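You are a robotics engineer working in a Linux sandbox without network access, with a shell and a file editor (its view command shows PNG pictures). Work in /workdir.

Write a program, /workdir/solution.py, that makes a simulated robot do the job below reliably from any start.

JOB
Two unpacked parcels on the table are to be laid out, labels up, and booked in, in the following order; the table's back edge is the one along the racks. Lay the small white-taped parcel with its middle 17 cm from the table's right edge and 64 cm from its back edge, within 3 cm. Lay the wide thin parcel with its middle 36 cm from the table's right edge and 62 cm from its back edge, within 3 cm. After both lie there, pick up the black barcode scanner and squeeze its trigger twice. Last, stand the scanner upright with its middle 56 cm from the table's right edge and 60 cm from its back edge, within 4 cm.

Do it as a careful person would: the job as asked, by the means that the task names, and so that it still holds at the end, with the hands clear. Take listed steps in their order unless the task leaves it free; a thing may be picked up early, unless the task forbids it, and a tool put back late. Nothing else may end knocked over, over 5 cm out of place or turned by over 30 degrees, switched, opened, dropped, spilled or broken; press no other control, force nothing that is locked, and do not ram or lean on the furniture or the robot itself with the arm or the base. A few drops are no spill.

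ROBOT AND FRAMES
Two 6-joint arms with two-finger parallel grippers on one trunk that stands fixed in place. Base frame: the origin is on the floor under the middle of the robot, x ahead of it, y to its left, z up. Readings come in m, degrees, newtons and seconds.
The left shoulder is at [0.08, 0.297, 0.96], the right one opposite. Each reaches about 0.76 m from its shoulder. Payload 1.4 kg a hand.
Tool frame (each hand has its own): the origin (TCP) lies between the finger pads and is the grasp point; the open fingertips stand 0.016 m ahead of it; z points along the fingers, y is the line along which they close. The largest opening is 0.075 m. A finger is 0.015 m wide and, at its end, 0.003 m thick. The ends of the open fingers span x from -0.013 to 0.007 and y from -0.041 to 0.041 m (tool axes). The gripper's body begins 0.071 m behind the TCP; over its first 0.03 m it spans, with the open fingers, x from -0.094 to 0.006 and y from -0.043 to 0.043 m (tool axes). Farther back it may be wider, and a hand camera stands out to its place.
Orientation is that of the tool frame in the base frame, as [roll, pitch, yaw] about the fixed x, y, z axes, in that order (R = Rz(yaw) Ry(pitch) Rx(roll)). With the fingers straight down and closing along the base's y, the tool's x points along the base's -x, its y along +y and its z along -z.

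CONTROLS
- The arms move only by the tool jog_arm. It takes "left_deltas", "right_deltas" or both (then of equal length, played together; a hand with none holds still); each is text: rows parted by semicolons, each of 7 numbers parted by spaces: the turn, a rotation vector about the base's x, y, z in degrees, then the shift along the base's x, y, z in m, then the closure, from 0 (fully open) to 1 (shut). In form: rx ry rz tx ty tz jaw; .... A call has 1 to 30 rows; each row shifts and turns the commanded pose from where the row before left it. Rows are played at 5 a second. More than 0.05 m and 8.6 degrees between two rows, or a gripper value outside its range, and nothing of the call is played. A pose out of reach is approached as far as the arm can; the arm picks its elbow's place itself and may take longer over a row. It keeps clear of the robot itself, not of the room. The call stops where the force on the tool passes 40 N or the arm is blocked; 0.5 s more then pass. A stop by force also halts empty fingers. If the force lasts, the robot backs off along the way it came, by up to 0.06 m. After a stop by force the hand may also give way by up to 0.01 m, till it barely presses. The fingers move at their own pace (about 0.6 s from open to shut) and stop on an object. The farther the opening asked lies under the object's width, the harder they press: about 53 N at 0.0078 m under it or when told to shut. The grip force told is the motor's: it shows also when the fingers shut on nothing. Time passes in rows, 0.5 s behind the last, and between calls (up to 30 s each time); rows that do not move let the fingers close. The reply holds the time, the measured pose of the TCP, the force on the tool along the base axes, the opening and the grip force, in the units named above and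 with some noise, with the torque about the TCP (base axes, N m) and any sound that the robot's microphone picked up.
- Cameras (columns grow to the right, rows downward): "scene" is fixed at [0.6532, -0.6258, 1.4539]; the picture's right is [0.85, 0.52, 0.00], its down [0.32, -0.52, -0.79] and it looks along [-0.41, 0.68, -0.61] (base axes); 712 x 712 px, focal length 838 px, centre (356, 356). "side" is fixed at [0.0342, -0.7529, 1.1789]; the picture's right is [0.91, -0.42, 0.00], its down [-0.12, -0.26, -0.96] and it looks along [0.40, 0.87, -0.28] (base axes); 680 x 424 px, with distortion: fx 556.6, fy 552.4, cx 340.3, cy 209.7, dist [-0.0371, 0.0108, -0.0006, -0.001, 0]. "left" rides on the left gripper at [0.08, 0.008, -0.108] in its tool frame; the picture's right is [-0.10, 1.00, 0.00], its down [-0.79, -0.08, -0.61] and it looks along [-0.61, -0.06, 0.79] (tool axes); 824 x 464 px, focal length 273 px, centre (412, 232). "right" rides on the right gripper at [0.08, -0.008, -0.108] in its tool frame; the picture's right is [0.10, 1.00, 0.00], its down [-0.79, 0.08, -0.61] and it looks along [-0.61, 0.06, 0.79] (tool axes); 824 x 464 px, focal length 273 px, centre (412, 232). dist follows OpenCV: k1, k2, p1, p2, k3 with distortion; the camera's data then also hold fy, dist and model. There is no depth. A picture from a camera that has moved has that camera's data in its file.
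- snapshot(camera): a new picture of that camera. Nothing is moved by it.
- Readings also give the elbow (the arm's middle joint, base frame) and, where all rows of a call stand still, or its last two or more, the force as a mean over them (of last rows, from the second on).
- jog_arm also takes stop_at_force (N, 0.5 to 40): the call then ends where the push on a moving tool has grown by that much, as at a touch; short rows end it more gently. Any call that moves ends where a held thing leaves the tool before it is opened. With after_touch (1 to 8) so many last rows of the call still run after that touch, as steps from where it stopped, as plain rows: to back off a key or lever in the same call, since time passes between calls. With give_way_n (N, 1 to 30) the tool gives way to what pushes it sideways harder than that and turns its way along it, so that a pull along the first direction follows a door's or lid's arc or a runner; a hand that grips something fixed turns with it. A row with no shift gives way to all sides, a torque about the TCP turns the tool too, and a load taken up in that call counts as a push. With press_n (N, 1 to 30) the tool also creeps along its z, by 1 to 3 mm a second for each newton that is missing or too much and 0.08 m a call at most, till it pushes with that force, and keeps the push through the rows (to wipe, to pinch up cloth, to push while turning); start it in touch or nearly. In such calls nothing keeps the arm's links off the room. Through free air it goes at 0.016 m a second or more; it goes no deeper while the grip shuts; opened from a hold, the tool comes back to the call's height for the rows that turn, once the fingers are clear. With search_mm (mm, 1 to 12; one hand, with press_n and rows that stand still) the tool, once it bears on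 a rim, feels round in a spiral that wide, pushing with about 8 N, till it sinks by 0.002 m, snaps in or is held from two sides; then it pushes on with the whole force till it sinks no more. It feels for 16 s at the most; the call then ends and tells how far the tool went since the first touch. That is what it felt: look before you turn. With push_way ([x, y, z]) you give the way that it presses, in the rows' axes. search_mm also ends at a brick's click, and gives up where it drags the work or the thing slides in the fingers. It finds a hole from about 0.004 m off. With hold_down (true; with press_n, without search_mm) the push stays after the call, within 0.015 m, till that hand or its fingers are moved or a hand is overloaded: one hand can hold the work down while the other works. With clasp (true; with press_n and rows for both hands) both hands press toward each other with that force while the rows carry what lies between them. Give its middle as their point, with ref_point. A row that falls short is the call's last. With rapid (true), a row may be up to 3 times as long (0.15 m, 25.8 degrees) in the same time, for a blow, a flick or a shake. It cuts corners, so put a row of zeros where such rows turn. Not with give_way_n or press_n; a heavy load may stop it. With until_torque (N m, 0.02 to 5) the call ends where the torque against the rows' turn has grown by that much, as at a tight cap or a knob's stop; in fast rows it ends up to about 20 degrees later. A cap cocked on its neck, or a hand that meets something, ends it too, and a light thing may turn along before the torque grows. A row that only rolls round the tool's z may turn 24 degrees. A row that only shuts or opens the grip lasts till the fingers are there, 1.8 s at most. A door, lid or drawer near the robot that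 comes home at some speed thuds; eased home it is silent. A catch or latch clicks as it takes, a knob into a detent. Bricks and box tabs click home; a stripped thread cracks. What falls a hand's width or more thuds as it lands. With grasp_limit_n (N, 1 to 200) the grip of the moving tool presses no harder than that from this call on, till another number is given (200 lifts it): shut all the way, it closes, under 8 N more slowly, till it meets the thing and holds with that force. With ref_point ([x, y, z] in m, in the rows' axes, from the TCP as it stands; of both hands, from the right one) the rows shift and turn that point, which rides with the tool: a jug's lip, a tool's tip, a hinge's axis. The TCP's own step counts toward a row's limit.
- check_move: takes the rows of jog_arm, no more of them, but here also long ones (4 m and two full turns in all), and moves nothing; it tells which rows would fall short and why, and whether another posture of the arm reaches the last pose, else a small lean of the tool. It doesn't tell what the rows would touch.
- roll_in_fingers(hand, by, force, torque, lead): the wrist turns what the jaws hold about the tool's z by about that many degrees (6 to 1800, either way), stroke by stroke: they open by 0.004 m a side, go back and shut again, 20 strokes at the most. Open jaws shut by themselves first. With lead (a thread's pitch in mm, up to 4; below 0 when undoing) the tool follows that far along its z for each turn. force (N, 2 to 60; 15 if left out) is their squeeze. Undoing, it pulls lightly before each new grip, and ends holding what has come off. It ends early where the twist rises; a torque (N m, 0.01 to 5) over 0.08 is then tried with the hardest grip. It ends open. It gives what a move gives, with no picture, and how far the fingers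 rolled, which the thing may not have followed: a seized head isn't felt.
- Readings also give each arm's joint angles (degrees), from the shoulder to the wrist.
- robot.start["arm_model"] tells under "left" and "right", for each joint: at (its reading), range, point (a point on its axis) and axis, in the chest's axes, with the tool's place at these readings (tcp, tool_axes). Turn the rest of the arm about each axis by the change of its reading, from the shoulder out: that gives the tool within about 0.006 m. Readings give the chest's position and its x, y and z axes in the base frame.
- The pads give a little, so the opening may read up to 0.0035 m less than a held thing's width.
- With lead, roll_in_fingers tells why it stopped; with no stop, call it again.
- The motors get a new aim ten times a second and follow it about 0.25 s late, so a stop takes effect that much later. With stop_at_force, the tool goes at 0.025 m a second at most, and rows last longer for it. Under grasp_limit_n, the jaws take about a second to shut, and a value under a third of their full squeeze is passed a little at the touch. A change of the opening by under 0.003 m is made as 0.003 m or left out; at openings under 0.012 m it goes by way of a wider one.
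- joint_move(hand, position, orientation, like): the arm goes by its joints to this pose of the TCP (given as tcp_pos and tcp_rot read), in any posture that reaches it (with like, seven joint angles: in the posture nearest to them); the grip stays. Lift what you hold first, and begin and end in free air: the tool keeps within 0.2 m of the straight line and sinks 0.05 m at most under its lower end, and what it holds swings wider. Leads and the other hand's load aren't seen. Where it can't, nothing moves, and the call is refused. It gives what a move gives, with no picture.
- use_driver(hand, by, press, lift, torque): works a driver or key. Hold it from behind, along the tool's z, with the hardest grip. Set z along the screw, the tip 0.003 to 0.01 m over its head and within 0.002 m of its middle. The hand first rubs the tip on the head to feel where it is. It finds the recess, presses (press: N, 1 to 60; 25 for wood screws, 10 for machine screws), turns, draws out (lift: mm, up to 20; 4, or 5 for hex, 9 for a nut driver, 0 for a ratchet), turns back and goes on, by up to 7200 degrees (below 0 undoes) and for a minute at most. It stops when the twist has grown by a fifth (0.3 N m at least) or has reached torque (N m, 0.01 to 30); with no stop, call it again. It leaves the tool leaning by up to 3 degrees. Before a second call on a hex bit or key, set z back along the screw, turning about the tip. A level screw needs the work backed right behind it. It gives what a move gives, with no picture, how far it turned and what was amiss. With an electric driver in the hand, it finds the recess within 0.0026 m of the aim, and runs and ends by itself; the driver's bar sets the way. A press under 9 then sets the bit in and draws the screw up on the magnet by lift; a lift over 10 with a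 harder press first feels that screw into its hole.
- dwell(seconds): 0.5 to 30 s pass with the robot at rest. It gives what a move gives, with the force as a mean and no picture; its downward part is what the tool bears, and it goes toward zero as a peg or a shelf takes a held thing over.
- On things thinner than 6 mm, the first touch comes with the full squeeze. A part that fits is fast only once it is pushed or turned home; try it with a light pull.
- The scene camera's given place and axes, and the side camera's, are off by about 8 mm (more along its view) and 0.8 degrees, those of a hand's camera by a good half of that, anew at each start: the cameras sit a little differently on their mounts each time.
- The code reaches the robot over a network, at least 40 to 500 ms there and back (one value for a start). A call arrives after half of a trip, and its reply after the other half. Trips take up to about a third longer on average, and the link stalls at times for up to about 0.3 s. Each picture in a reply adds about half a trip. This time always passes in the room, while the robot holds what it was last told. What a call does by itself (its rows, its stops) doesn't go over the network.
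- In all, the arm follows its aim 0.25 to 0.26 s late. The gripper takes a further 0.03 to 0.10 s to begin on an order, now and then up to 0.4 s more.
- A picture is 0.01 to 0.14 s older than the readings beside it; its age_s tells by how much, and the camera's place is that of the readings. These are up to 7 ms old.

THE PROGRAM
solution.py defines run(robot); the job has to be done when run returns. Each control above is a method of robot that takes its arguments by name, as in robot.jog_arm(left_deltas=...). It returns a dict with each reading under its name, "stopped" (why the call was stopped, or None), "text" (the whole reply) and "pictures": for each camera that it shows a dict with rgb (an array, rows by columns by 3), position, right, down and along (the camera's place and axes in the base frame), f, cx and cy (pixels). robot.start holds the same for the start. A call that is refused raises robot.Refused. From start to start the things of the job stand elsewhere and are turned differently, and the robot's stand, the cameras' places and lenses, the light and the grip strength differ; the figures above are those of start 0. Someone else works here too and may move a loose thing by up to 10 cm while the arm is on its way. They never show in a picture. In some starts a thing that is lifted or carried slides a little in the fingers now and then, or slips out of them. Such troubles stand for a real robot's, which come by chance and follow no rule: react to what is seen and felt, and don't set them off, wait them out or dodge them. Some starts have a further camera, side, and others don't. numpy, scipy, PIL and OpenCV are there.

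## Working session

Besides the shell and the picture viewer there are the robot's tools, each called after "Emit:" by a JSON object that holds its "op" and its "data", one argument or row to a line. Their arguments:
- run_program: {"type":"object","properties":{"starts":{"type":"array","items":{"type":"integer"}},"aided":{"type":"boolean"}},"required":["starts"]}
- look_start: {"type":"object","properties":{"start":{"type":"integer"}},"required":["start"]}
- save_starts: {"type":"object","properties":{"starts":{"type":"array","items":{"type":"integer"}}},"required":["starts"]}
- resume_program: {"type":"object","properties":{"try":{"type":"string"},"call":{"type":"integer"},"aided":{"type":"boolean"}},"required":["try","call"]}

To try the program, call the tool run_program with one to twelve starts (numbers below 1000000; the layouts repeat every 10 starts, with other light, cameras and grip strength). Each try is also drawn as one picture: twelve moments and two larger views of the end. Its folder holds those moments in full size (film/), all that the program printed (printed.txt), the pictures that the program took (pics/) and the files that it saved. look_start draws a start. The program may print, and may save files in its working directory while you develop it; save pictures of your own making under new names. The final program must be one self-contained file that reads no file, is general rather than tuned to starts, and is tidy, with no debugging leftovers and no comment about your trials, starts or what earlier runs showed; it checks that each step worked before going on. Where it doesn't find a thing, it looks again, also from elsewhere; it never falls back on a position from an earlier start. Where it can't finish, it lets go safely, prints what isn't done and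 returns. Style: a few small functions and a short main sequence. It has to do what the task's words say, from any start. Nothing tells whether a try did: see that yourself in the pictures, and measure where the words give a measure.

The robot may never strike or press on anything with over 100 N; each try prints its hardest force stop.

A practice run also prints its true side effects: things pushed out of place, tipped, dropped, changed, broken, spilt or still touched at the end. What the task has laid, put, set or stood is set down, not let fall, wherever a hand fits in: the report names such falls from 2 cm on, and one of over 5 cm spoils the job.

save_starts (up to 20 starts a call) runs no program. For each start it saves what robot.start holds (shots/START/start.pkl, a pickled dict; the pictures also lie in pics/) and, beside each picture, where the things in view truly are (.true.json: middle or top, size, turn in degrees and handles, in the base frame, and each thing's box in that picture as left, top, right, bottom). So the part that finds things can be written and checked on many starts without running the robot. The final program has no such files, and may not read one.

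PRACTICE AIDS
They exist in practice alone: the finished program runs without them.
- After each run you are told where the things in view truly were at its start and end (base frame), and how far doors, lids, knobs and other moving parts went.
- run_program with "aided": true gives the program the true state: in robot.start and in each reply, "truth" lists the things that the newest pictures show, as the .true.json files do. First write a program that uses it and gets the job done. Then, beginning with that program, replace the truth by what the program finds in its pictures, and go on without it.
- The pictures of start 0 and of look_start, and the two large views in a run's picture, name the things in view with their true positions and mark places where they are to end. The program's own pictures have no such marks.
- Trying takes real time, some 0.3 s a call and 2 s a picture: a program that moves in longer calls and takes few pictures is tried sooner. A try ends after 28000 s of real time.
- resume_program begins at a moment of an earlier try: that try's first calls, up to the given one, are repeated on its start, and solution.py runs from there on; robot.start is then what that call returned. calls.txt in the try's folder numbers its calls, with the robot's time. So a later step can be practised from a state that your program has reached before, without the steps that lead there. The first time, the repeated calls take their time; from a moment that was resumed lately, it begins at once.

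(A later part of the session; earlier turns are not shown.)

```bash
cd /workdir; mkdir -p view; cat > mont.py <<'E'
import sys,cv2,numpy as np
def mont(files,cols,w,out,labels=None):
    ims=[]
    for i,f in enumerate(files):
        im=cv2.imread(f) if isinstance(f,str) else f
        if im is None: im=np.zeros((100,100,3),np.uint8)
        im=cv2.resize(im,(w,int(im.shape[0]*w/im.shape[1])),interpolation=cv2.INTER_AREA)
        cv2.putText(im,str(labels[i] if labels else i),(5,20),0,0.6,(0,255,255),2)
        ims.append(im)
    h=max(i.shape[0] for i in ims)
    ims=[cv2.copyMakeBorder(i,0,h-i.shape[0],0,0,0) for i in ims]
    while len(ims)%cols: ims.append(np.zeros_like(ims[0]))
    cv2.imwrite(out,np.vstack([np.hstack(ims[i:i+cols]) for i in range(0,len(ims),cols)]))
if __name__=='__main__':
    mont(sys.argv[4:],int(sys.argv[2]),int(sys.argv[3]),sys.argv[1])
E
python3 mont.py view/sc0.png 4 480 $(for i in $(seq 0 11); do echo shots/$i/pics/000_scene.png; done)
python3 mont.py view/l0.png 3 640 $(for i in $(seq 0 11); do echo shots/$i/pics/000_left.png; done)
python3 mont.py view/r0.png 3 640 $(for i in $(seq 0 11); do echo shots/$i/pics/000_right.png; done)
python3 -c "
import pickle
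for s in range(20):
    d=pickle.load(open(f'shots/{s}/start.pkl','rb'))
    print(s,{c:(p['rgb'].shape[:2],p['f'],'dist' in p) for c,p in d['pictures'].items()})
"
```

```text
0 {'scene': ((712, 712), 837.8, False), 'right': ((464, 824), 272.7, False), 'left': ((464, 824), 272.7, False), 'side': ((424, 680), 556.6, True)}
1 {'scene': ((712, 712), 978.1, False), 'right': ((464, 824), 272.7, False), 'left': ((464, 824), 272.7, False), 'side': ((424, 680), 556.6, True)}
2 {'scene': ((712, 712), 962.3, False), 'right': ((464, 824), 272.7, False), 'left': ((464, 824), 272.7, False), 'side': ((424, 680), 556.6, True)}
3 {'scene': ((712, 712), 744.2, False), 'right': ((464, 824), 272.7, False), 'left': ((464, 824), 272.7, False), 'side': ((424, 680), 556.6, True)}
4 {'scene': ((712, 712), 978.1, False), 'right': ((464, 824), 272.7, False), 'left': ((464, 824), 272.7, False), 'side': ((424, 680), 556.6, True)}
5 {'scene': ((712, 712), 857.6, False), 'right': ((464, 824), 272.7, False), 'left': ((464, 824), 272.7, False), 'side': ((424, 680), 556.6, True)}
6 {'scene': ((712, 712), 829.3, False), 'right': ((464, 824), 272.7, False), 'left': ((464, 824), 272.7, False), 'side': ((424, 680), 556.6, True)}
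7 {'scene': ((712, 712), 978.1, False), 'right': ((464, 824), 272.7, False), 'left': ((464, 824), 272.7, False), 'side': ((424, 680), 556.6, True)}
8 {'scene': ((712, 712), 820.1, False), 'right': ((464, 824), 272.7, False), 'left': ((464, 824), 272.7, False), 'side': ((424, 680), 556.6, True)}
9 {'scene': ((712, 712), 915.1, False), 'right': ((464, 824), 272.7, False), 'left': ((464, 824), 272.7, False), 'side': ((424, 680), 542.9, True)}
10 {'scene': ((712, 712), 883.0, False), 'right': ((464, 824), 272.7, False), 'left': ((464, 824), 272.7, False), 'side': ((424, 680), 556.6, True)}
11 {'scene': ((712, 712), 645.4, False), 'right': ((464, 824), 272.7, False), 'left': ((464, 824), 272.7, False), 'side': ((424, 680), 556.6, True)}
12 {'scene': ((712, 712), 776.5, False), 'right': ((464, 824), 272.7, False), 'left': ((464, 824), 272.7, False), 'side': ((424, 680), 556.6, True)}
13 {'scene': ((712, 712), 797.8, False), 'right': ((464, 824), 272.7, False), 'left': ((464, 824), 272.7, False), 'side': ((424, 680), 556.6, True)}
14 {'scene': ((712, 712), 768.3, False), 'right': ((464, 824), 272.7, False), 'left': ((464, 824), 272.7, False), 'side': ((424, 680), 556.6, True)}
15 {'scene': ((712, 712), 881.3, False), 'right': ((464, 824), 272.7, False), 'left': ((464, 824), 272.7, False), 'side': ((424, 680), 556.6, True)}
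16 {'scene': ((712, 712), 811.5, False), 'right': ((464, 824), 272.7, False), 'left': ((464, 824), 272.7, False), 'side': ((424, 680), 556.6, True)}
17 {'scene': ((712, 712), 886.2, False), 'right': ((464, 824), 272.7, False), 'left': ((464, 824), 272.7, False), 'side': ((424, 680), 556.6, True)}
18 {'scene': ((712, 712), 776.9, False), 'right': ((464, 824), 272.7, False), 'left': ((464, 824), 272.7, False), 'side': ((424, 680), 556.6, True)}
19 {'scene': ((712, 712), 880.0, False), 'right': ((464, 824), 272.7, False), 'left': ((464, 824), 272.7, False), 'side': ((424, 680), 516.2, True)}
```

View /workdir/view/sc0.png

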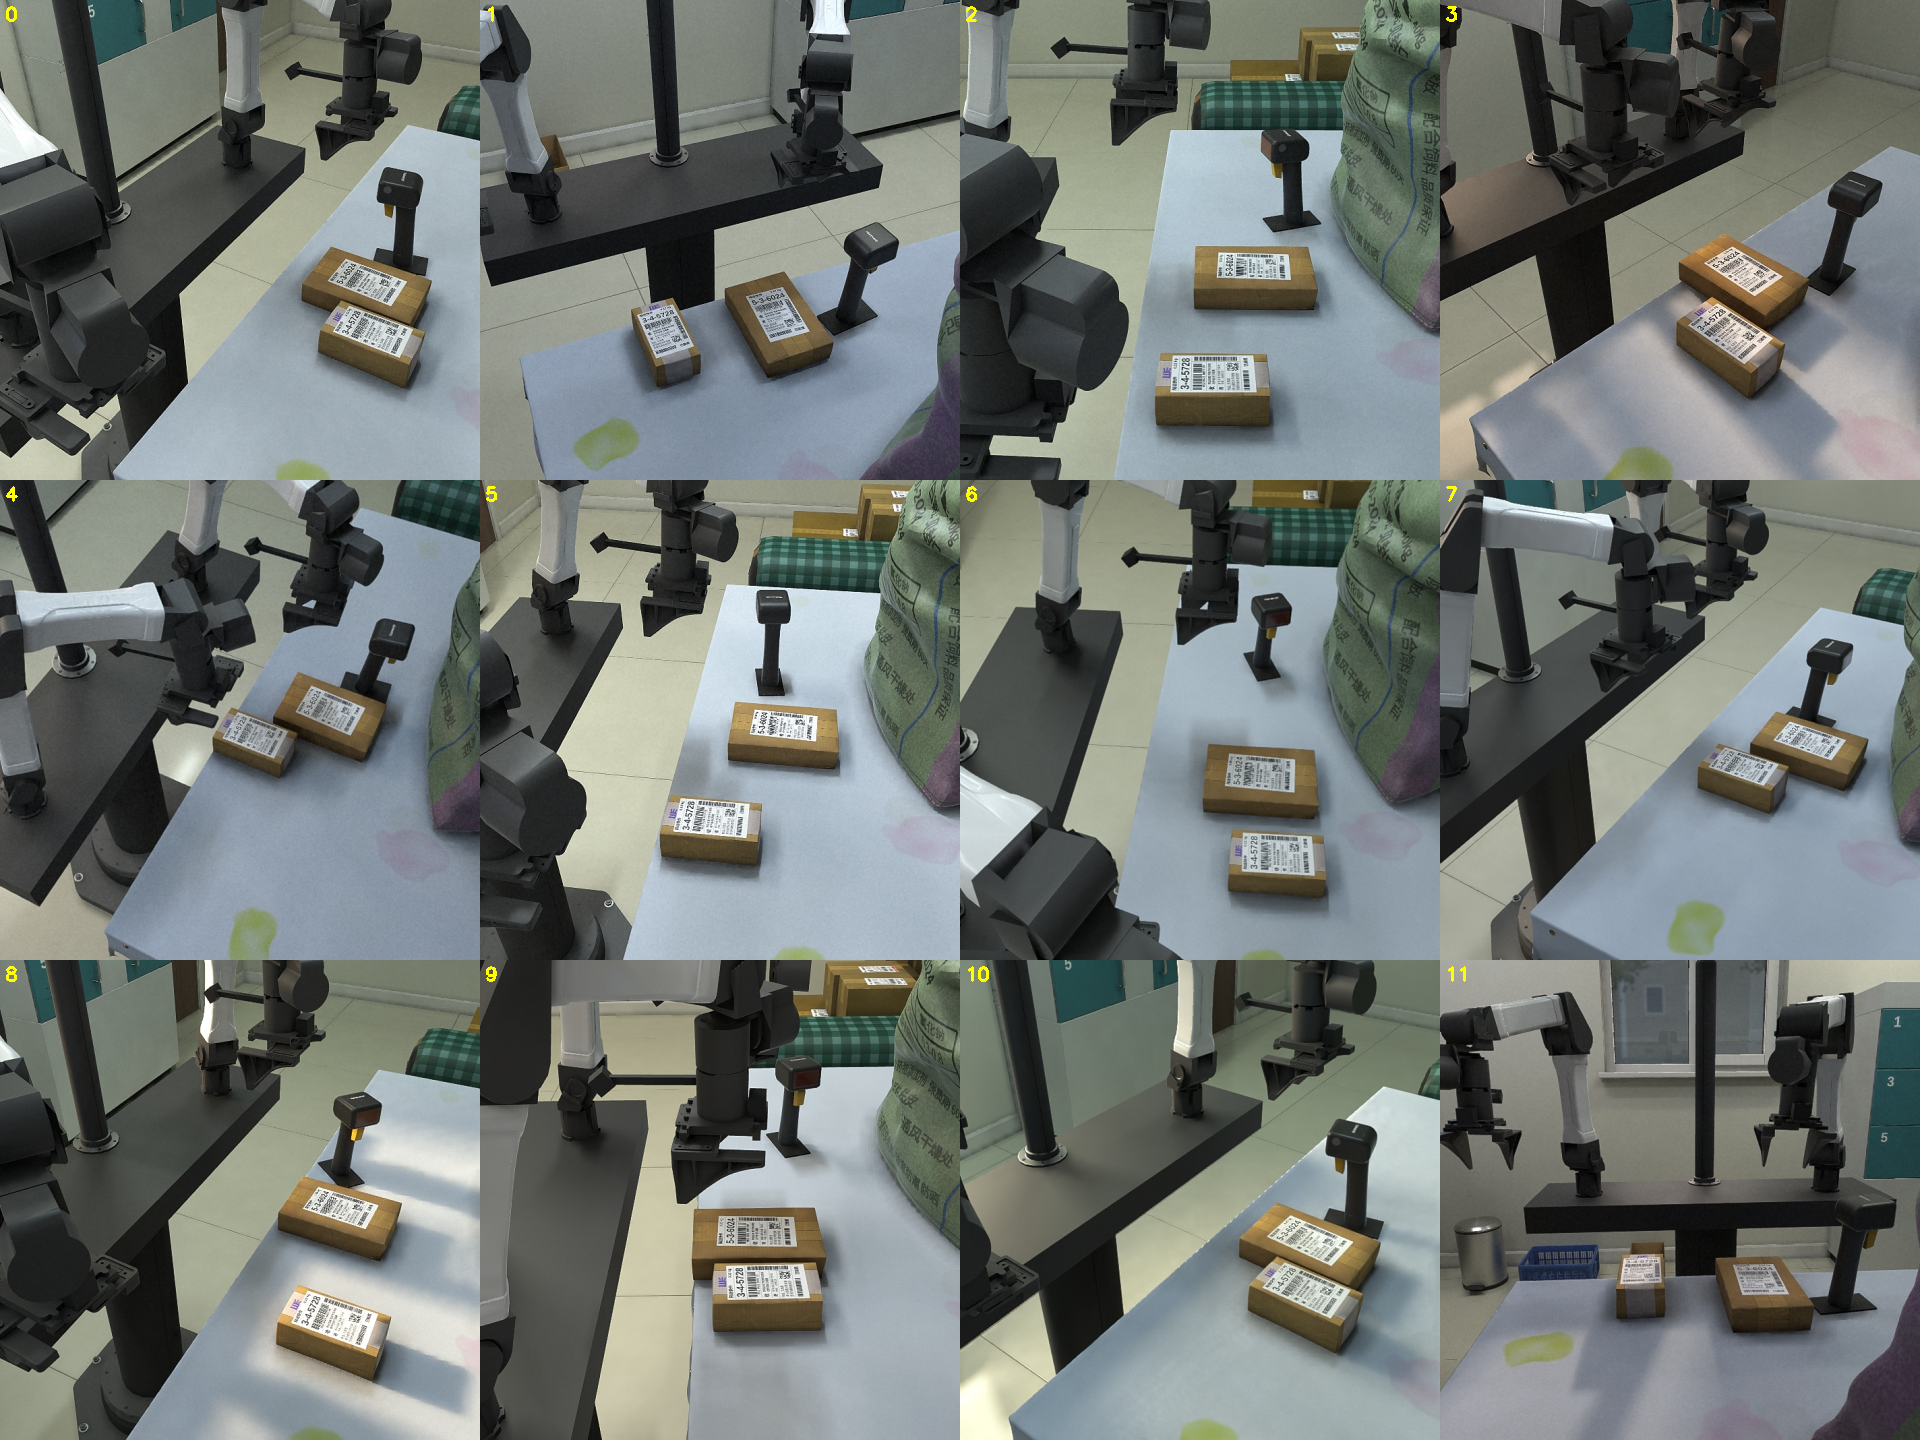

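View /workdir/view/l0.png

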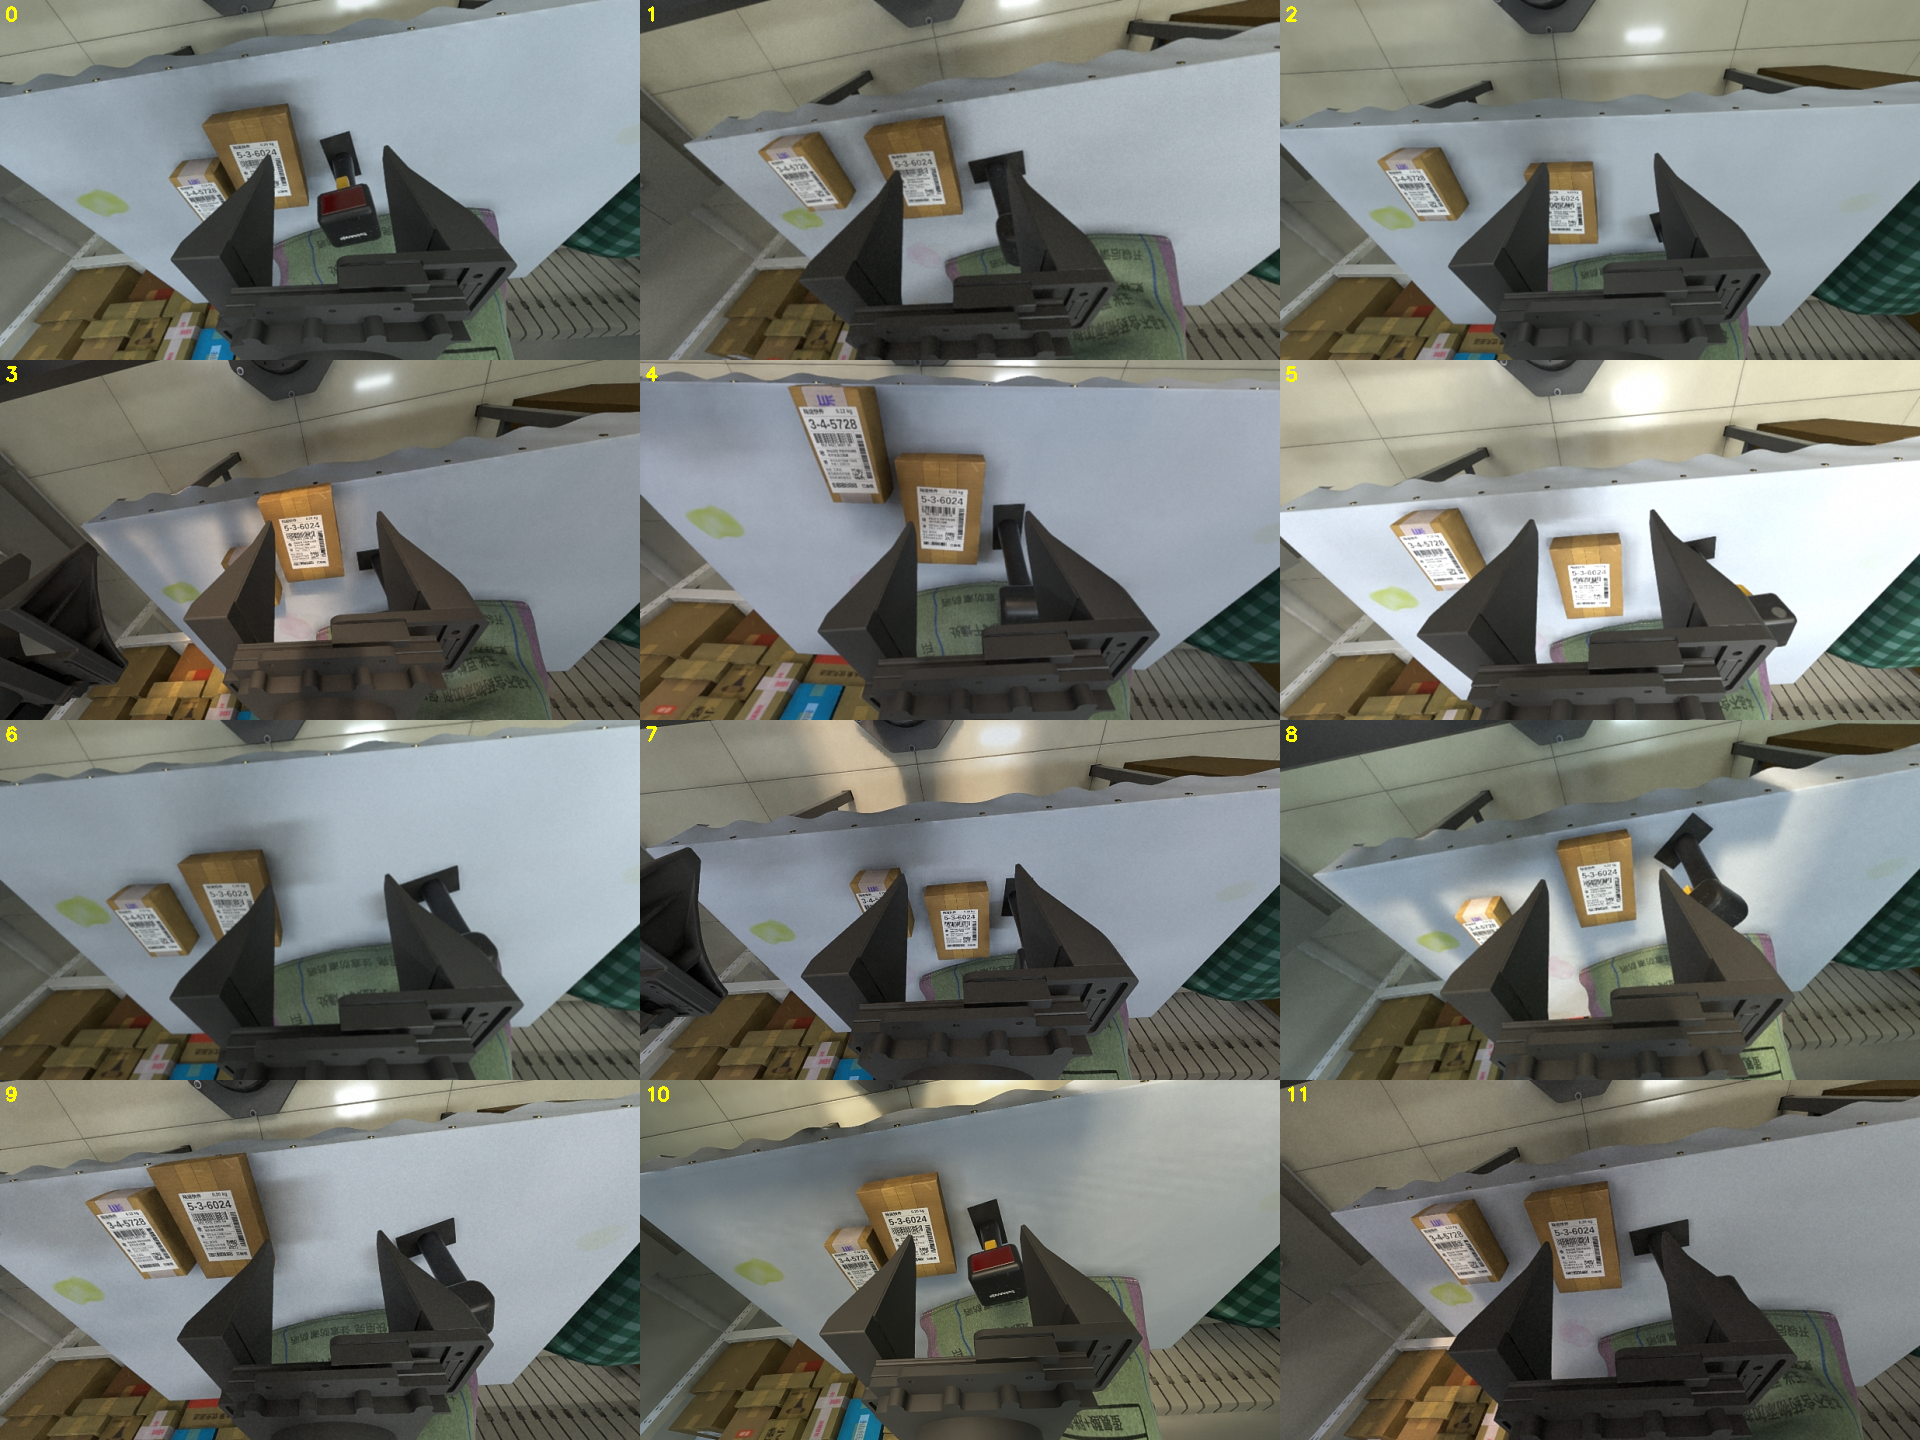

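```bash
cd /workdir; python3 -c "
import json,cv2,numpy as np
from mont import mont
ims=[];lab=[]
for s in range(20):
  for c in ['scene']:
    t=json.load(open(f'shots/{s}/pics/000_{c}.true.json'))
    for o in t['things']:
        if o['name']=='barcode scanner':
            l,tp,r,b=o['box']; cx,cy=(l+r)//2,(tp+b)//2
            im=cv2.imread(f'shots/{s}/pics/000_{c}.png'); im=cv2.copyMakeBorder(im,200,200,200,200,0)
            cr=im[cy+200-105:cy+200+105,cx+200-70:cx+200+70]
            cr=(255*(cr/255.)**0.55).astype(np.uint8)
            ims.append(cv2.resize(cr,None,fx=3,fy=3,interpolation=cv2.INTER_CUBIC));lab.append(f'{s} {o[\"yaw\"]}')
mont(ims[:15],5,380,'view/scn.png',lab)
"
```

```text
(no output)
```

View /workdir/view/scn.png

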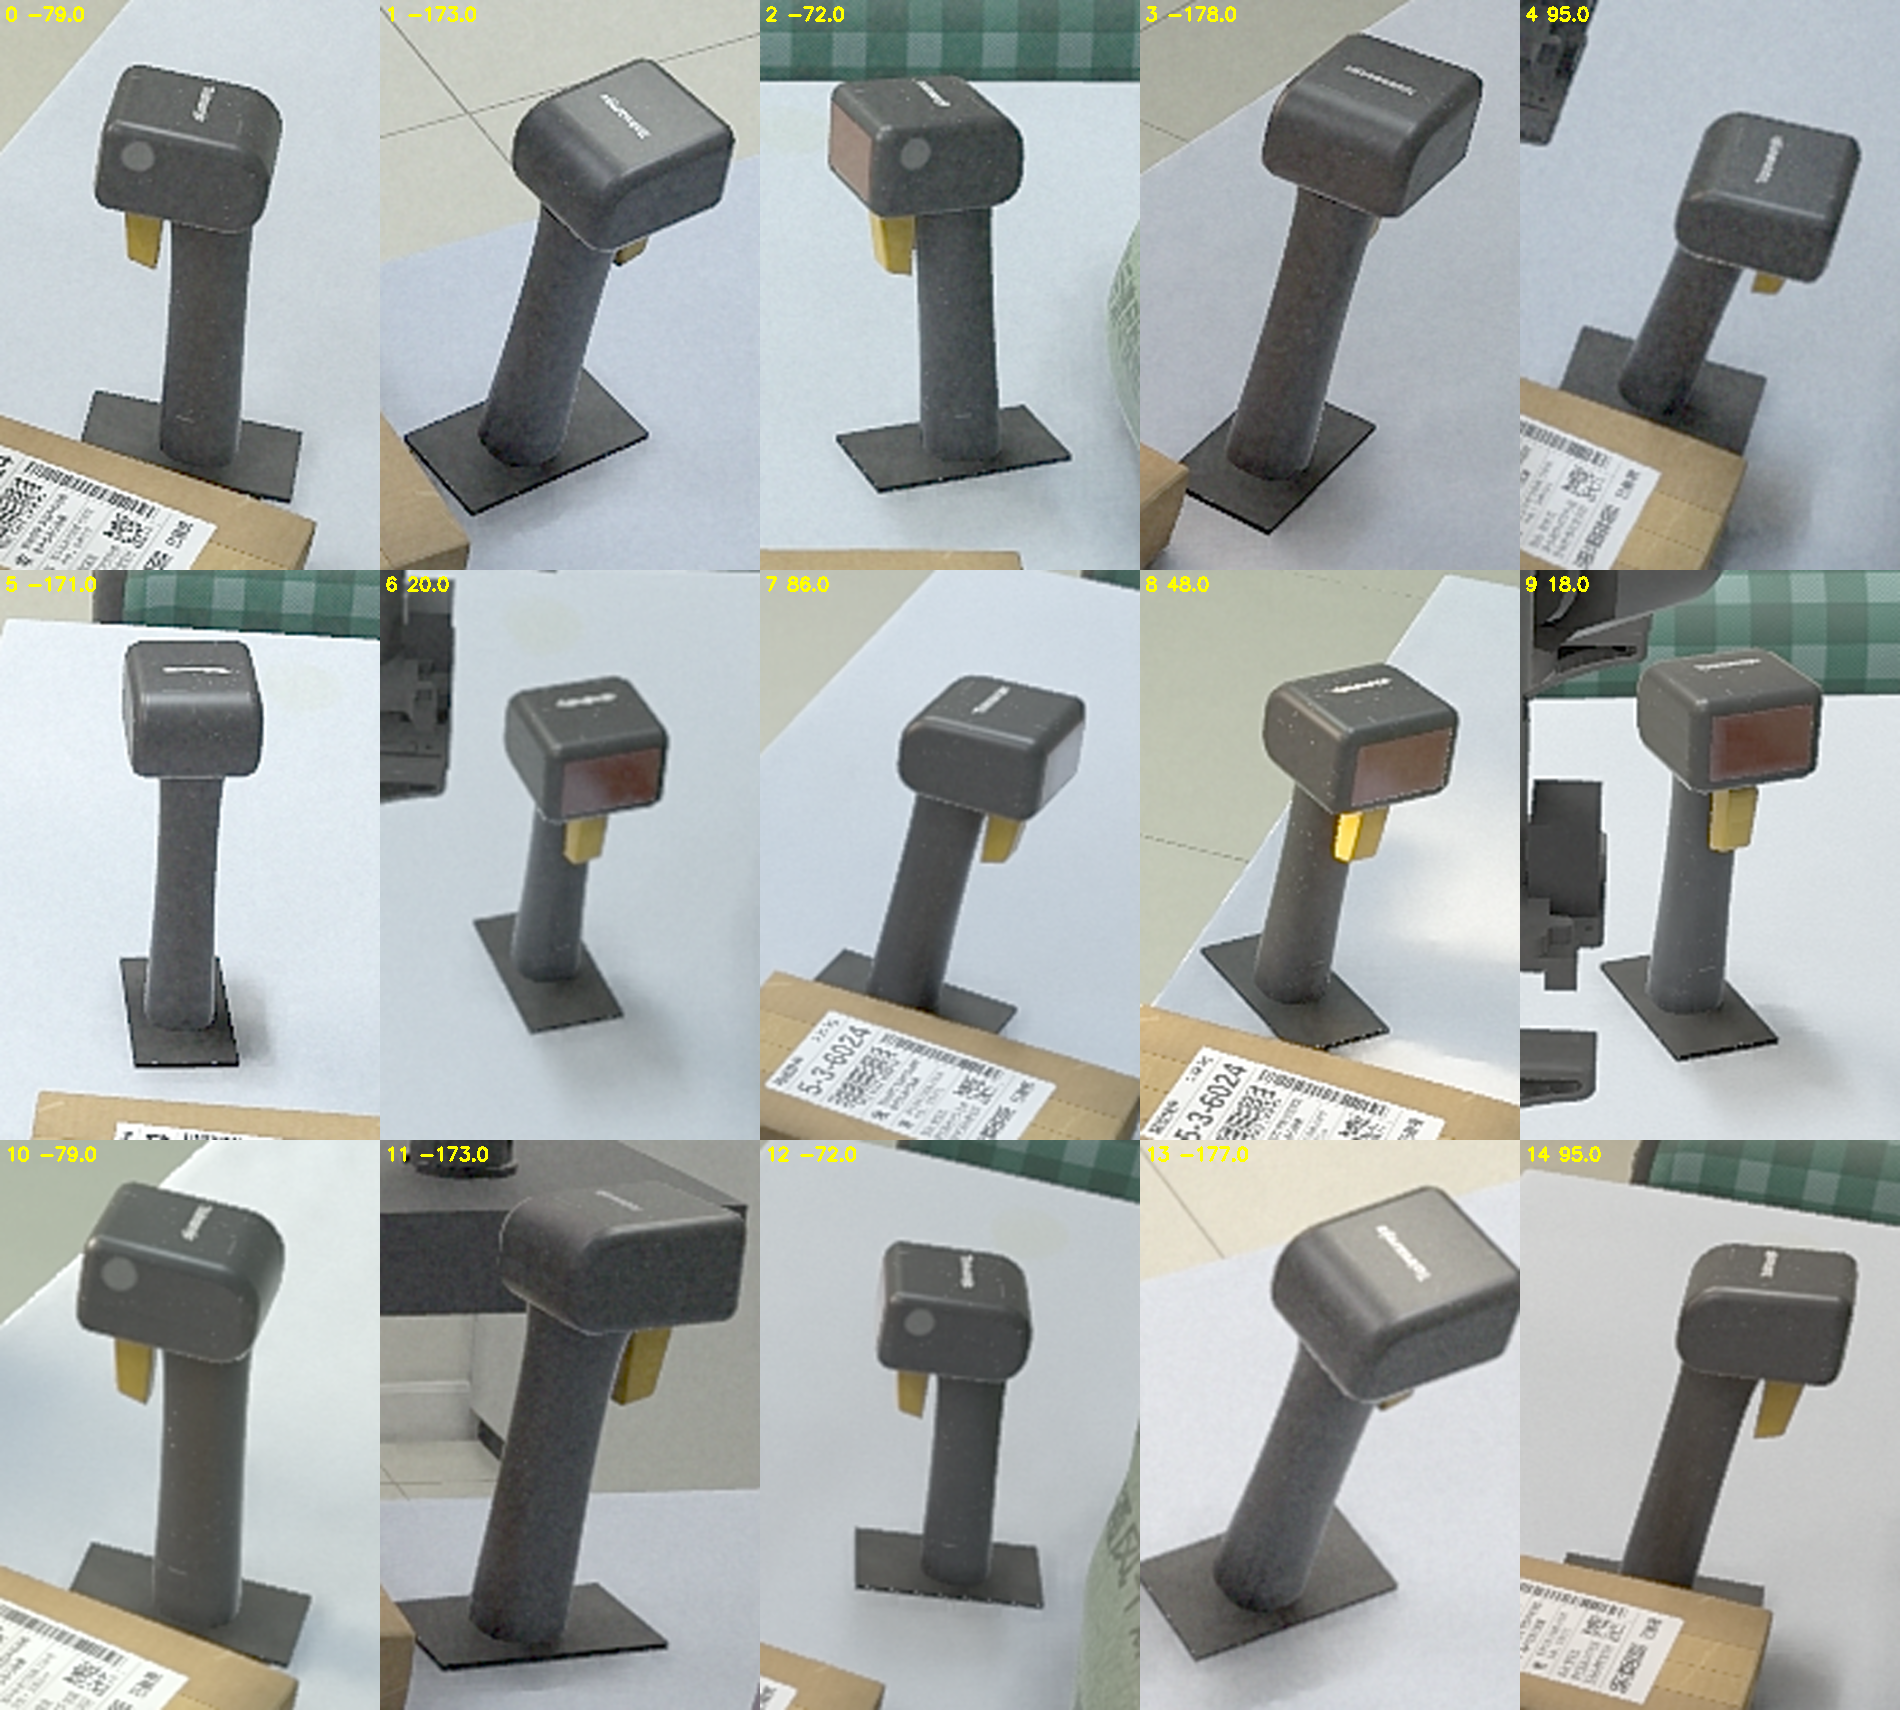

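```bash
cd /workdir; cat > kin.py <<'E'
import numpy as np
from scipy.spatial.transform import Rotation as Rot
def rot(v): return Rot.from_rotvec(v).as_matrix()
def rv(R): return Rot.from_matrix(R).as_rotvec()
def skew(a): return np.array([[0,-a[2],a[1]],[a[2],0,-a[0]],[-a[1],a[0],0]])
class Kin:
    def __init__(s,start,side):
        m=start['arm_model'][side]; C=np.array(start['chest axes']).T; c=np.array(start['chest position'])
        idx=[0,1,3,4,5,6]; s.idx=idx
        s.q0=np.radians(m['at'])[idx]; s.lim=np.radians(m['range'])[idx]
        s.pt=np.array(m['point'])[idx]@C.T+c; s.ax=np.array(m['axis'])[idx]@C.T
        s.ax/=np.linalg.norm(s.ax,axis=1)[:,None]
        s.p0=C@np.array(m['tcp'])+c; s.R0=Rot.from_matrix(C@np.array(m['tool_axes']).T).as_matrix()
        s.K=[skew(a) for a in s.ax]
    def fk(s,q):
        R=np.eye(3);t=np.zeros(3);P=[];A=[]
        for i in range(6):
            P.append(R@s.pt[i]+t);A.append(R@s.ax[i])
            d=q[i]-s.q0[i];K=s.K[i];Q=np.eye(3)+np.sin(d)*K+(1-np.cos(d))*K@K
            t=t+R@(s.pt[i]-Q@s.pt[i]);R=R@Q
        return R@s.p0+t,R@s.R0,np.array(P),np.array(A)
    def ik(s,p,R,q=None,it=40):
        q=(s.q0 if q is None else q).copy()
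        for _ in range(it):
            pp,RR,P,A=s.fk(q)
            e=np.r_[p-pp,0.2*rv(R@RR.T)]
            if np.abs(e).max()<2e-4: break
            J=np.vstack([np.cross(A,pp-P).T,0.2*A.T])
            dq=J.T@np.linalg.solve(J@J.T+1e-4*np.eye(6),e)
            q=np.clip(q+dq*min(1,0.4/np.abs(dq).max()),s.lim[:,0],s.lim[:,1])
        return q,np.linalg.norm(e)
def tool(az,tilt,roll=0):
    "fingers lean by tilt from straight down toward azimuth az; roll about fingers"
    R=np.diag([-1.,1,-1])
    return rot(np.radians([0,0,az]))@rot(np.radians([0,-tilt,0]))@R@rot(np.radians([0,0,roll]))
E
python3 -c "
import pickle,numpy as np
from kin import *
np.set_printoptions(precision=3,suppress=True,linewidth=200)
d=pickle.load(open('shots/0/start.pkl','rb'))
K=Kin(d,'left')
print(tool(0,30))
p,R,P,A=K.fk(K.q0); print((P-p)@R)
d2=pickle.load(open('shots/7/start.pkl','rb'))
p,R,_,_=K.fk(np.radians(d2['left_joint angles'])[K.idx]);print(p,d2['left_tcp_pos'])
for z in (0.8,0.92,1.0,1.1):
  print('z',z)
  for roll in (0,90):
   for tilt in (-20,0,15,30,45,60,90):
    ok=[x for x in np.arange(0.15,0.85,0.01) if K.ik(np.array([x,0.3,z]),tool(0,tilt,roll))[1]<1e-3]
    print('  roll',roll,'tilt',tilt,(round(min(ok),2),round(max(ok),2)) if ok else None)
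"

```

```text
[[-0.866  0.     0.5  ]
 [ 0.     1.     0.   ]
 [-0.5    0.    -0.866]]
[[ 0.238  0.043  0.067]
 [ 0.219  0.04   0.026]
 [ 0.205  0.04  -0.238]
 [-0.044  0.001 -0.24 ]
 [-0.083 -0.006 -0.166]
 [-0.044 -0.    -0.131]]
[0.283 0.177 1.018] [0.2831, 0.1767, 1.0182]
z 0.8
  roll 0 tilt -20 (np.float64(0.15), np.float64(0.45))
  roll 0 tilt 0 (np.float64(0.15), np.float64(0.54))
  roll 0 tilt 15 (np.float64(0.15), np.float64(0.61))
  roll 0 tilt 30 (np.float64(0.21), np.float64(0.67))
  roll 0 tilt 45 (np.float64(0.3), np.float64(0.73))
  roll 0 tilt 60 (np.float64(0.36), np.float64(0.78))
  roll 0 tilt 90 (np.float64(0.62), np.float64(0.82))
  roll 90 tilt -20 (np.float64(0.15), np.float64(0.48))
  roll 90 tilt 0 (np.float64(0.15), np.float64(0.58))
  roll 90 tilt 15 (np.float64(0.17), np.float64(0.65))
  roll 90 tilt 30 (np.float64(0.26), np.float64(0.71))
  roll 90 tilt 45 (np.float64(0.33), np.float64(0.76))
  roll 90 tilt 60 (np.float64(0.15), np.float64(0.8))
  roll 90 tilt 90 (np.float64(0.15), np.float64(0.81))
z 0.92
  roll 0 tilt -20 (np.float64(0.15), np.float64(0.37))
  roll 0 tilt 0 (np.float64(0.15), np.float64(0.5))
  roll 0 tilt 15 (np.float64(0.15), np.float64(0.57))
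  roll 0 tilt 30 (np.float64(0.15), np.float64(0.64))
  roll 0 tilt 45 (np.float64(0.16), np.float64(0.71))
  roll 0 tilt 60 (np.float64(0.23), np.float64(0.77))
  roll 0 tilt 90 (np.float64(0.49), np.float64(0.83))
  roll 90 tilt -20 (np.float64(0.15), np.float64(0.39))
  roll 90 tilt 0 (np.float64(0.15), np.float64(0.54))
  roll 90 tilt 15 (np.float64(0.15), np.float64(0.62))
  roll 90 tilt 30 (np.float64(0.15), np.float64(0.68))
  roll 90 tilt 45 (np.float64(0.17), np.float64(0.74))
  roll 90 tilt 60 (np.float64(0.18), np.float64(0.79))
  roll 90 tilt 90 (np.float64(0.15), np.float64(0.83))
z 1.0
  roll 0 tilt -20 None
  roll 0 tilt 0 (np.float64(0.16), np.float64(0.41))
  roll 0 tilt 15 (np.float64(0.15), np.float64(0.52))
  roll 0 tilt 30 (np.float64(0.15), np.float64(0.6))
  roll 0 tilt 45 (np.float64(0.15), np.float64(0.67))
  roll 0 tilt 60 (np.float64(0.17), np.float64(0.74))
  roll 0 tilt 90 (np.float64(0.3), np.float64(0.83))
  roll 90 tilt -20 None
  roll 90 tilt 0 (np.float64(0.19), np.float64(0.45))
  roll 90 tilt 15 (np.float64(0.16), np.float64(0.57))
  roll 90 tilt 30 (np.float64(0.17), np.float64(0.65))
  roll 90 tilt 45 (np.float64(0.19), np.float64(0.72))
  roll 90 tilt 60 (np.float64(0.21), np.float64(0.77))
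  roll 90 tilt 90 (np.float64(0.39), np.float64(0.83))
z 1.1
  roll 0 tilt -20 None
  roll 0 tilt 0 None
  roll 0 tilt 15 None
  roll 0 tilt 30 (np.float64(0.18), np.float64(0.52))
  roll 0 tilt 45 (np.float64(0.15), np.float64(0.6))
  roll 0 tilt 60 (np.float64(0.15), np.float64(0.68))
  roll 0 tilt 90 (np.float64(0.24), np.float64(0.8))
  roll 90 tilt -20 None
  roll 90 tilt 0 None
  roll 90 tilt 15 (np.float64(0.32), np.float64(0.41))
  roll 90 tilt 30 (np.float64(0.21), np.float64(0.57))
  roll 90 tilt 45 (np.float64(0.21), np.float64(0.66))
  roll 90 tilt 60 (np.float64(0.22), np.float64(0.73))
  roll 90 tilt 90 (np.float64(0.24), np.float64(0.81))
```

```bash
cd /workdir; cat > explib.py <<'E'
import pickle
np.set_printoptions(precision=4,suppress=True,linewidth=200)
class Bot:
    def __init__(s,robot):
        s.r=robot; s.last=robot.start; s.jaw={'left':0.,'right':0.}; s.log=[]
        s.kin={h:Kin(robot.start,h) for h in s.jaw}
        s.truth={}; s.note(robot.start)
    def note(s,rep):
        if 'left_tcp_pos' in rep: s.last=rep
        for o in rep.get('truth',[]) or []:
            if isinstance(o,dict): s.truth[o['name']]=o
        return rep
    def pose(s,h):
        return np.array(s.last[h+'_tcp_pos']),Rot.from_euler('xyz',s.last[h+'_tcp_rot'],degrees=True).as_matrix()
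    def rows(s,h,rows,**k):
        txt=';'.join(' '.join('%.5f'%v for v in r) for r in rows)
        return s.note(s.r.jog_arm(**{h+'_deltas':txt},**k))
    def move(s,h,p,R=None,jaw=None,step=0.03,turn=7,**k):
        p0,R0=s.pose(h)
        if jaw is not None: s.jaw[h]=jaw
        d=np.array(p)-p0; w=np.degrees(rv(R@R0.T)) if R is not None else np.zeros(3)
        n=int(max(1,np.ceil(np.linalg.norm(d)/step),np.ceil(np.linalg.norm(w)/turn)))
        rows=[np.r_[w/n,d/n,s.jaw[h]]]*n
        for i in range(0,n,30): rep=s.rows(h,rows[i:i+30],**k)
        p1,R1=s.pose(h)
        print(h,'t',rep['time'],'to',np.array(p),'err',(p1-p)*1000,np.degrees(rv(R1@R.T)) if R is not None else '','F',rep[h+'_contact_force'],'open',rep[h+'_opening'],rep['stopped'],list(rep.get('pictures',{})))
        return rep
    def snap(s,c,tag=''):
        rep=s.r.snapshot(camera=c); s.note(rep)
        s.log.append(dict(tag=tag,cam=c,pic=rep['pictures'][c],truth=rep.get('truth'),read={k:v for k,v in s.last.items() if k not in('pictures',)}))
        return rep
    def save(s,n): pickle.dump(s.log,open(n,'wb'))
E
cat > exp1.py <<'E'
def run(robot):
    b=Bot(robot)
    print(robot.start.get('truth'))
    rep=b.rows('left',[np.zeros(7)]*2); print(rep['text']); print(rep.keys())
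    for i in range(2):
        rep=b.rows('left',[np.zeros(7)]*2); print(b.pose('left')[0])
    rep=b.snap('left','start'); print(rep['text'],rep.keys())
    print(robot.check_move(left_deltas='0 0 0 0.5 0 0 0'))
    sc=np.array(b.truth['barcode scanner']['centre'])
    for tag,p,R in [('a',[0.36,0.27,1.02],tool(0,10)),('b',[0.36,0.27,1.0],tool(0,35)),('c',[0.40,0.27,1.0],tool(5,30)),('d',[0.44,0.277,0.99],tool(10,20))]:
        b.move('left',p,R); b.move('left',p,R); b.snap('left',tag)
    b.move('left',[0.33,0.3,1.0],tool(0,0))
    # right hand looks at the scanner and the left gripper
    for tag,p,R in [('e',[0.35,-0.1,0.98],tool(45,40)),('f',[0.42,0.08,0.93],tool(60,55)),('g',[0.44,0.14,0.93],tool(75,60))]:
        b.move('right',p,R); b.move('right',p,R); b.snap('right',tag)
    b.snap('scene','g'); b.snap('side','g')
    b.move('right',[0.35,-0.1,0.98],tool(45,40))
    s=np.array(b.truth['slim white-taped parcel']['centre'])
    R=tool(35,25)
    b.move('right',s+[0,0,0.08],R,jaw=0.2); b.move('right',s+[0,0,0.08],R); b.snap('right','above')
    rep=b.move('right',s+[0,0,0.02],R,stop_at_force=6,step=0.01); print(rep['text'])
    b.snap('right','touch');b.snap('scene','touch')
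    rep=b.rows('right',[[0,0,0,0,0,0,0.2]]*3+[[0,0,0,0,-0.008,0,0.2]]*15,press_n=6,push_way=[0,0,-1]); print(rep['text'])
    b.snap('right','drag');b.snap('scene','drag'); print(b.truth)
    b.move('right',b.pose('right')[0]+[0,0,0.1])
    b.snap('scene','end'); print(b.truth)
    b.save('log1.pkl')
E
cat kin.py explib.py exp1.py > solution.py
```

```text
(no output)
```

Emit:
{"op": "run_program", "data": {
  "starts": [0],
  "aided": true
}}

```text
start 0: the program ran to its end; ended at 35 s after 41 calls; force stops 0; side effects: none; picture: runs/002_start0/film.png
truly, at the start (base frame, m): slim white-taped parcel middle [0.489, 0.018, 0.777], turned 0.0 degrees; sorting table middle [0.674, 0.27, 0.375], turned -90.0 degrees; thin flat parcel middle [0.434, 0.138, 0.772], turned 0.0 degrees; barcode scanner middle [0.449, 0.277, 0.846], turned -79.0 degrees; barcode scanner trigger middle [0.416, 0.27, 0.875], turned to -0.0 degrees (shut 0.0, open 12.0)
truly, at the end (base frame, m): slim white-taped parcel middle [0.489, 0.017, 0.777], turned 0.0 degrees; sorting table middle [0.674, 0.27, 0.375], turned -90.0 degrees; thin flat parcel middle [0.434, 0.138, 0.772], turned 0.0 degrees; barcode scanner middle [0.449, 0.277, 0.846], turned -79.0 degrees; barcode scanner trigger middle [0.416, 0.27, 0.875], turned to -0.0 degrees (shut 0.0, open 12.0)
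truly, parts that move: barcode scanner trigger turns from 0 (shut) to 12 (open) degrees: -0 at the start, -0 to -0 on the way, -0 at the end
 -110.0]
chest position: [0.0001, -0.0, 0.9599]
chest axes: [[1.0, 0.0, 0.0], [0.0, 1.0, 0.0], [0.0, 0.0, 1.0]]
{'slim white-taped parcel': {'name': 'slim white-taped parcel', 'centre': [0.489, 0.017, 0.777], 'size': [0.15, 0.085, 0.055], 'yaw': 0.0, 'tilt': 0, 'foot_top_z': [0.75, 0.805]}, 'sorting table': {'name': 'sorting table', 'centre': [0.674, 0.27, 0.375], 'size': [1.27, 0.818, 0.75], 'yaw': -90.0, 'tilt': 0, 'foot_top_z': [0.0, 0.75]}, 'thin flat parcel': {'name': 'thin flat parcel', 'centre': [0.434, 0.138, 0.772], 'size': [0.2, 0.13, 0.045], 'yaw': 0.0, 'tilt': 0, 'foot_top_z': [0.75, 0.795]}, 'barcode scanner': {'name': 'barcode scanner', 'centre': [0.449, 0.277, 0.846], 'size': [0.066, 0.115, 0.193], 'yaw': -79.0, 'tilt': 0, 'foot_top_z': [0.75, 0.943], 'handles': [[0.452, 0.277, 0.825]]}, 'barcode scanner trigger': {'name': 'barcode scanner trigger', 'centre': [0.416, 0.27, 0.875], 'handles': [[0.408, 0.269, 0.87]], 'moves': 'turns', 'axis': [0.19, -0.98, 0.0], 'pivot': [0.422, 0.271, 0.894], 'now': -0.0, 'shut_open': [0.0, 12.0]}, 'woven sack': {'name': 'woven sack', 'centre': [0.786, 0.302, 1.113], 'corners': [[0.919, 0.54, 0.858], [0.662, 0.627, 0.75], [0.633, 0.234, 1.039], [0.814, 0.018, 1.395]], 'top_z': 1.476}}
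right t 35.1 to [ 0.4891 -0.0979  0.9056] err [ -2.9  -1.4 -14.5]  F [-0.7, -0.4, -2.9] open 0.0601 None []
{'slim white-taped parcel': {'name': 'slim white-taped parcel', 'centre': [0.489, 0.017, 0.777], 'size': [0.15, 0.085, 0.055], 'yaw': 0.0, 'tilt': 0, 'foot_top_z': [0.75, 0.805]}, 'sorting table': {'name': 'sorting table', 'centre': [0.674, 0.27, 0.375], 'size': [1.27, 0.818, 0.75], 'yaw': -90.0, 'tilt': 0, 'foot_top_z': [0.0, 0.75]}, 'thin flat parcel': {'name': 'thin flat parcel', 'centre': [0.434, 0.138, 0.772], 'size': [0.2, 0.13, 0.045], 'yaw': 0.0, 'tilt': 0, 'foot_top_z': [0.75, 0.795]}, 'barcode scanner': {'name': 'barcode scanner', 'centre': [0.449, 0.277, 0.846], 'size': [0.066, 0.115, 0.193], 'yaw': -79.0, 'tilt': 0, 'foot_top_z': [0.75, 0.943], 'handles': [[0.452, 0.277, 0.825]]}, 'barcode scanner trigger': {'name': 'barcode scanner trigger', 'centre': [0.416, 0.27, 0.875], 'handles': [[0.408, 0.269, 0.87]], 'moves': 'turns', 'axis': [0.19, -0.98, 0.0], 'pivot': [0.422, 0.271, 0.894], 'now': -0.0, 'shut_open': [0.0, 12.0]}, 'woven sack': {'name': 'woven sack', 'centre': [0.786, 0.302, 1.113], 'corners': [[0.919, 0.54, 0.858], [0.662, 0.627, 0.75], [0.633, 0.234, 1.039], [0.814, 0.018, 1.395]], 'top_z': 1.476}}
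```

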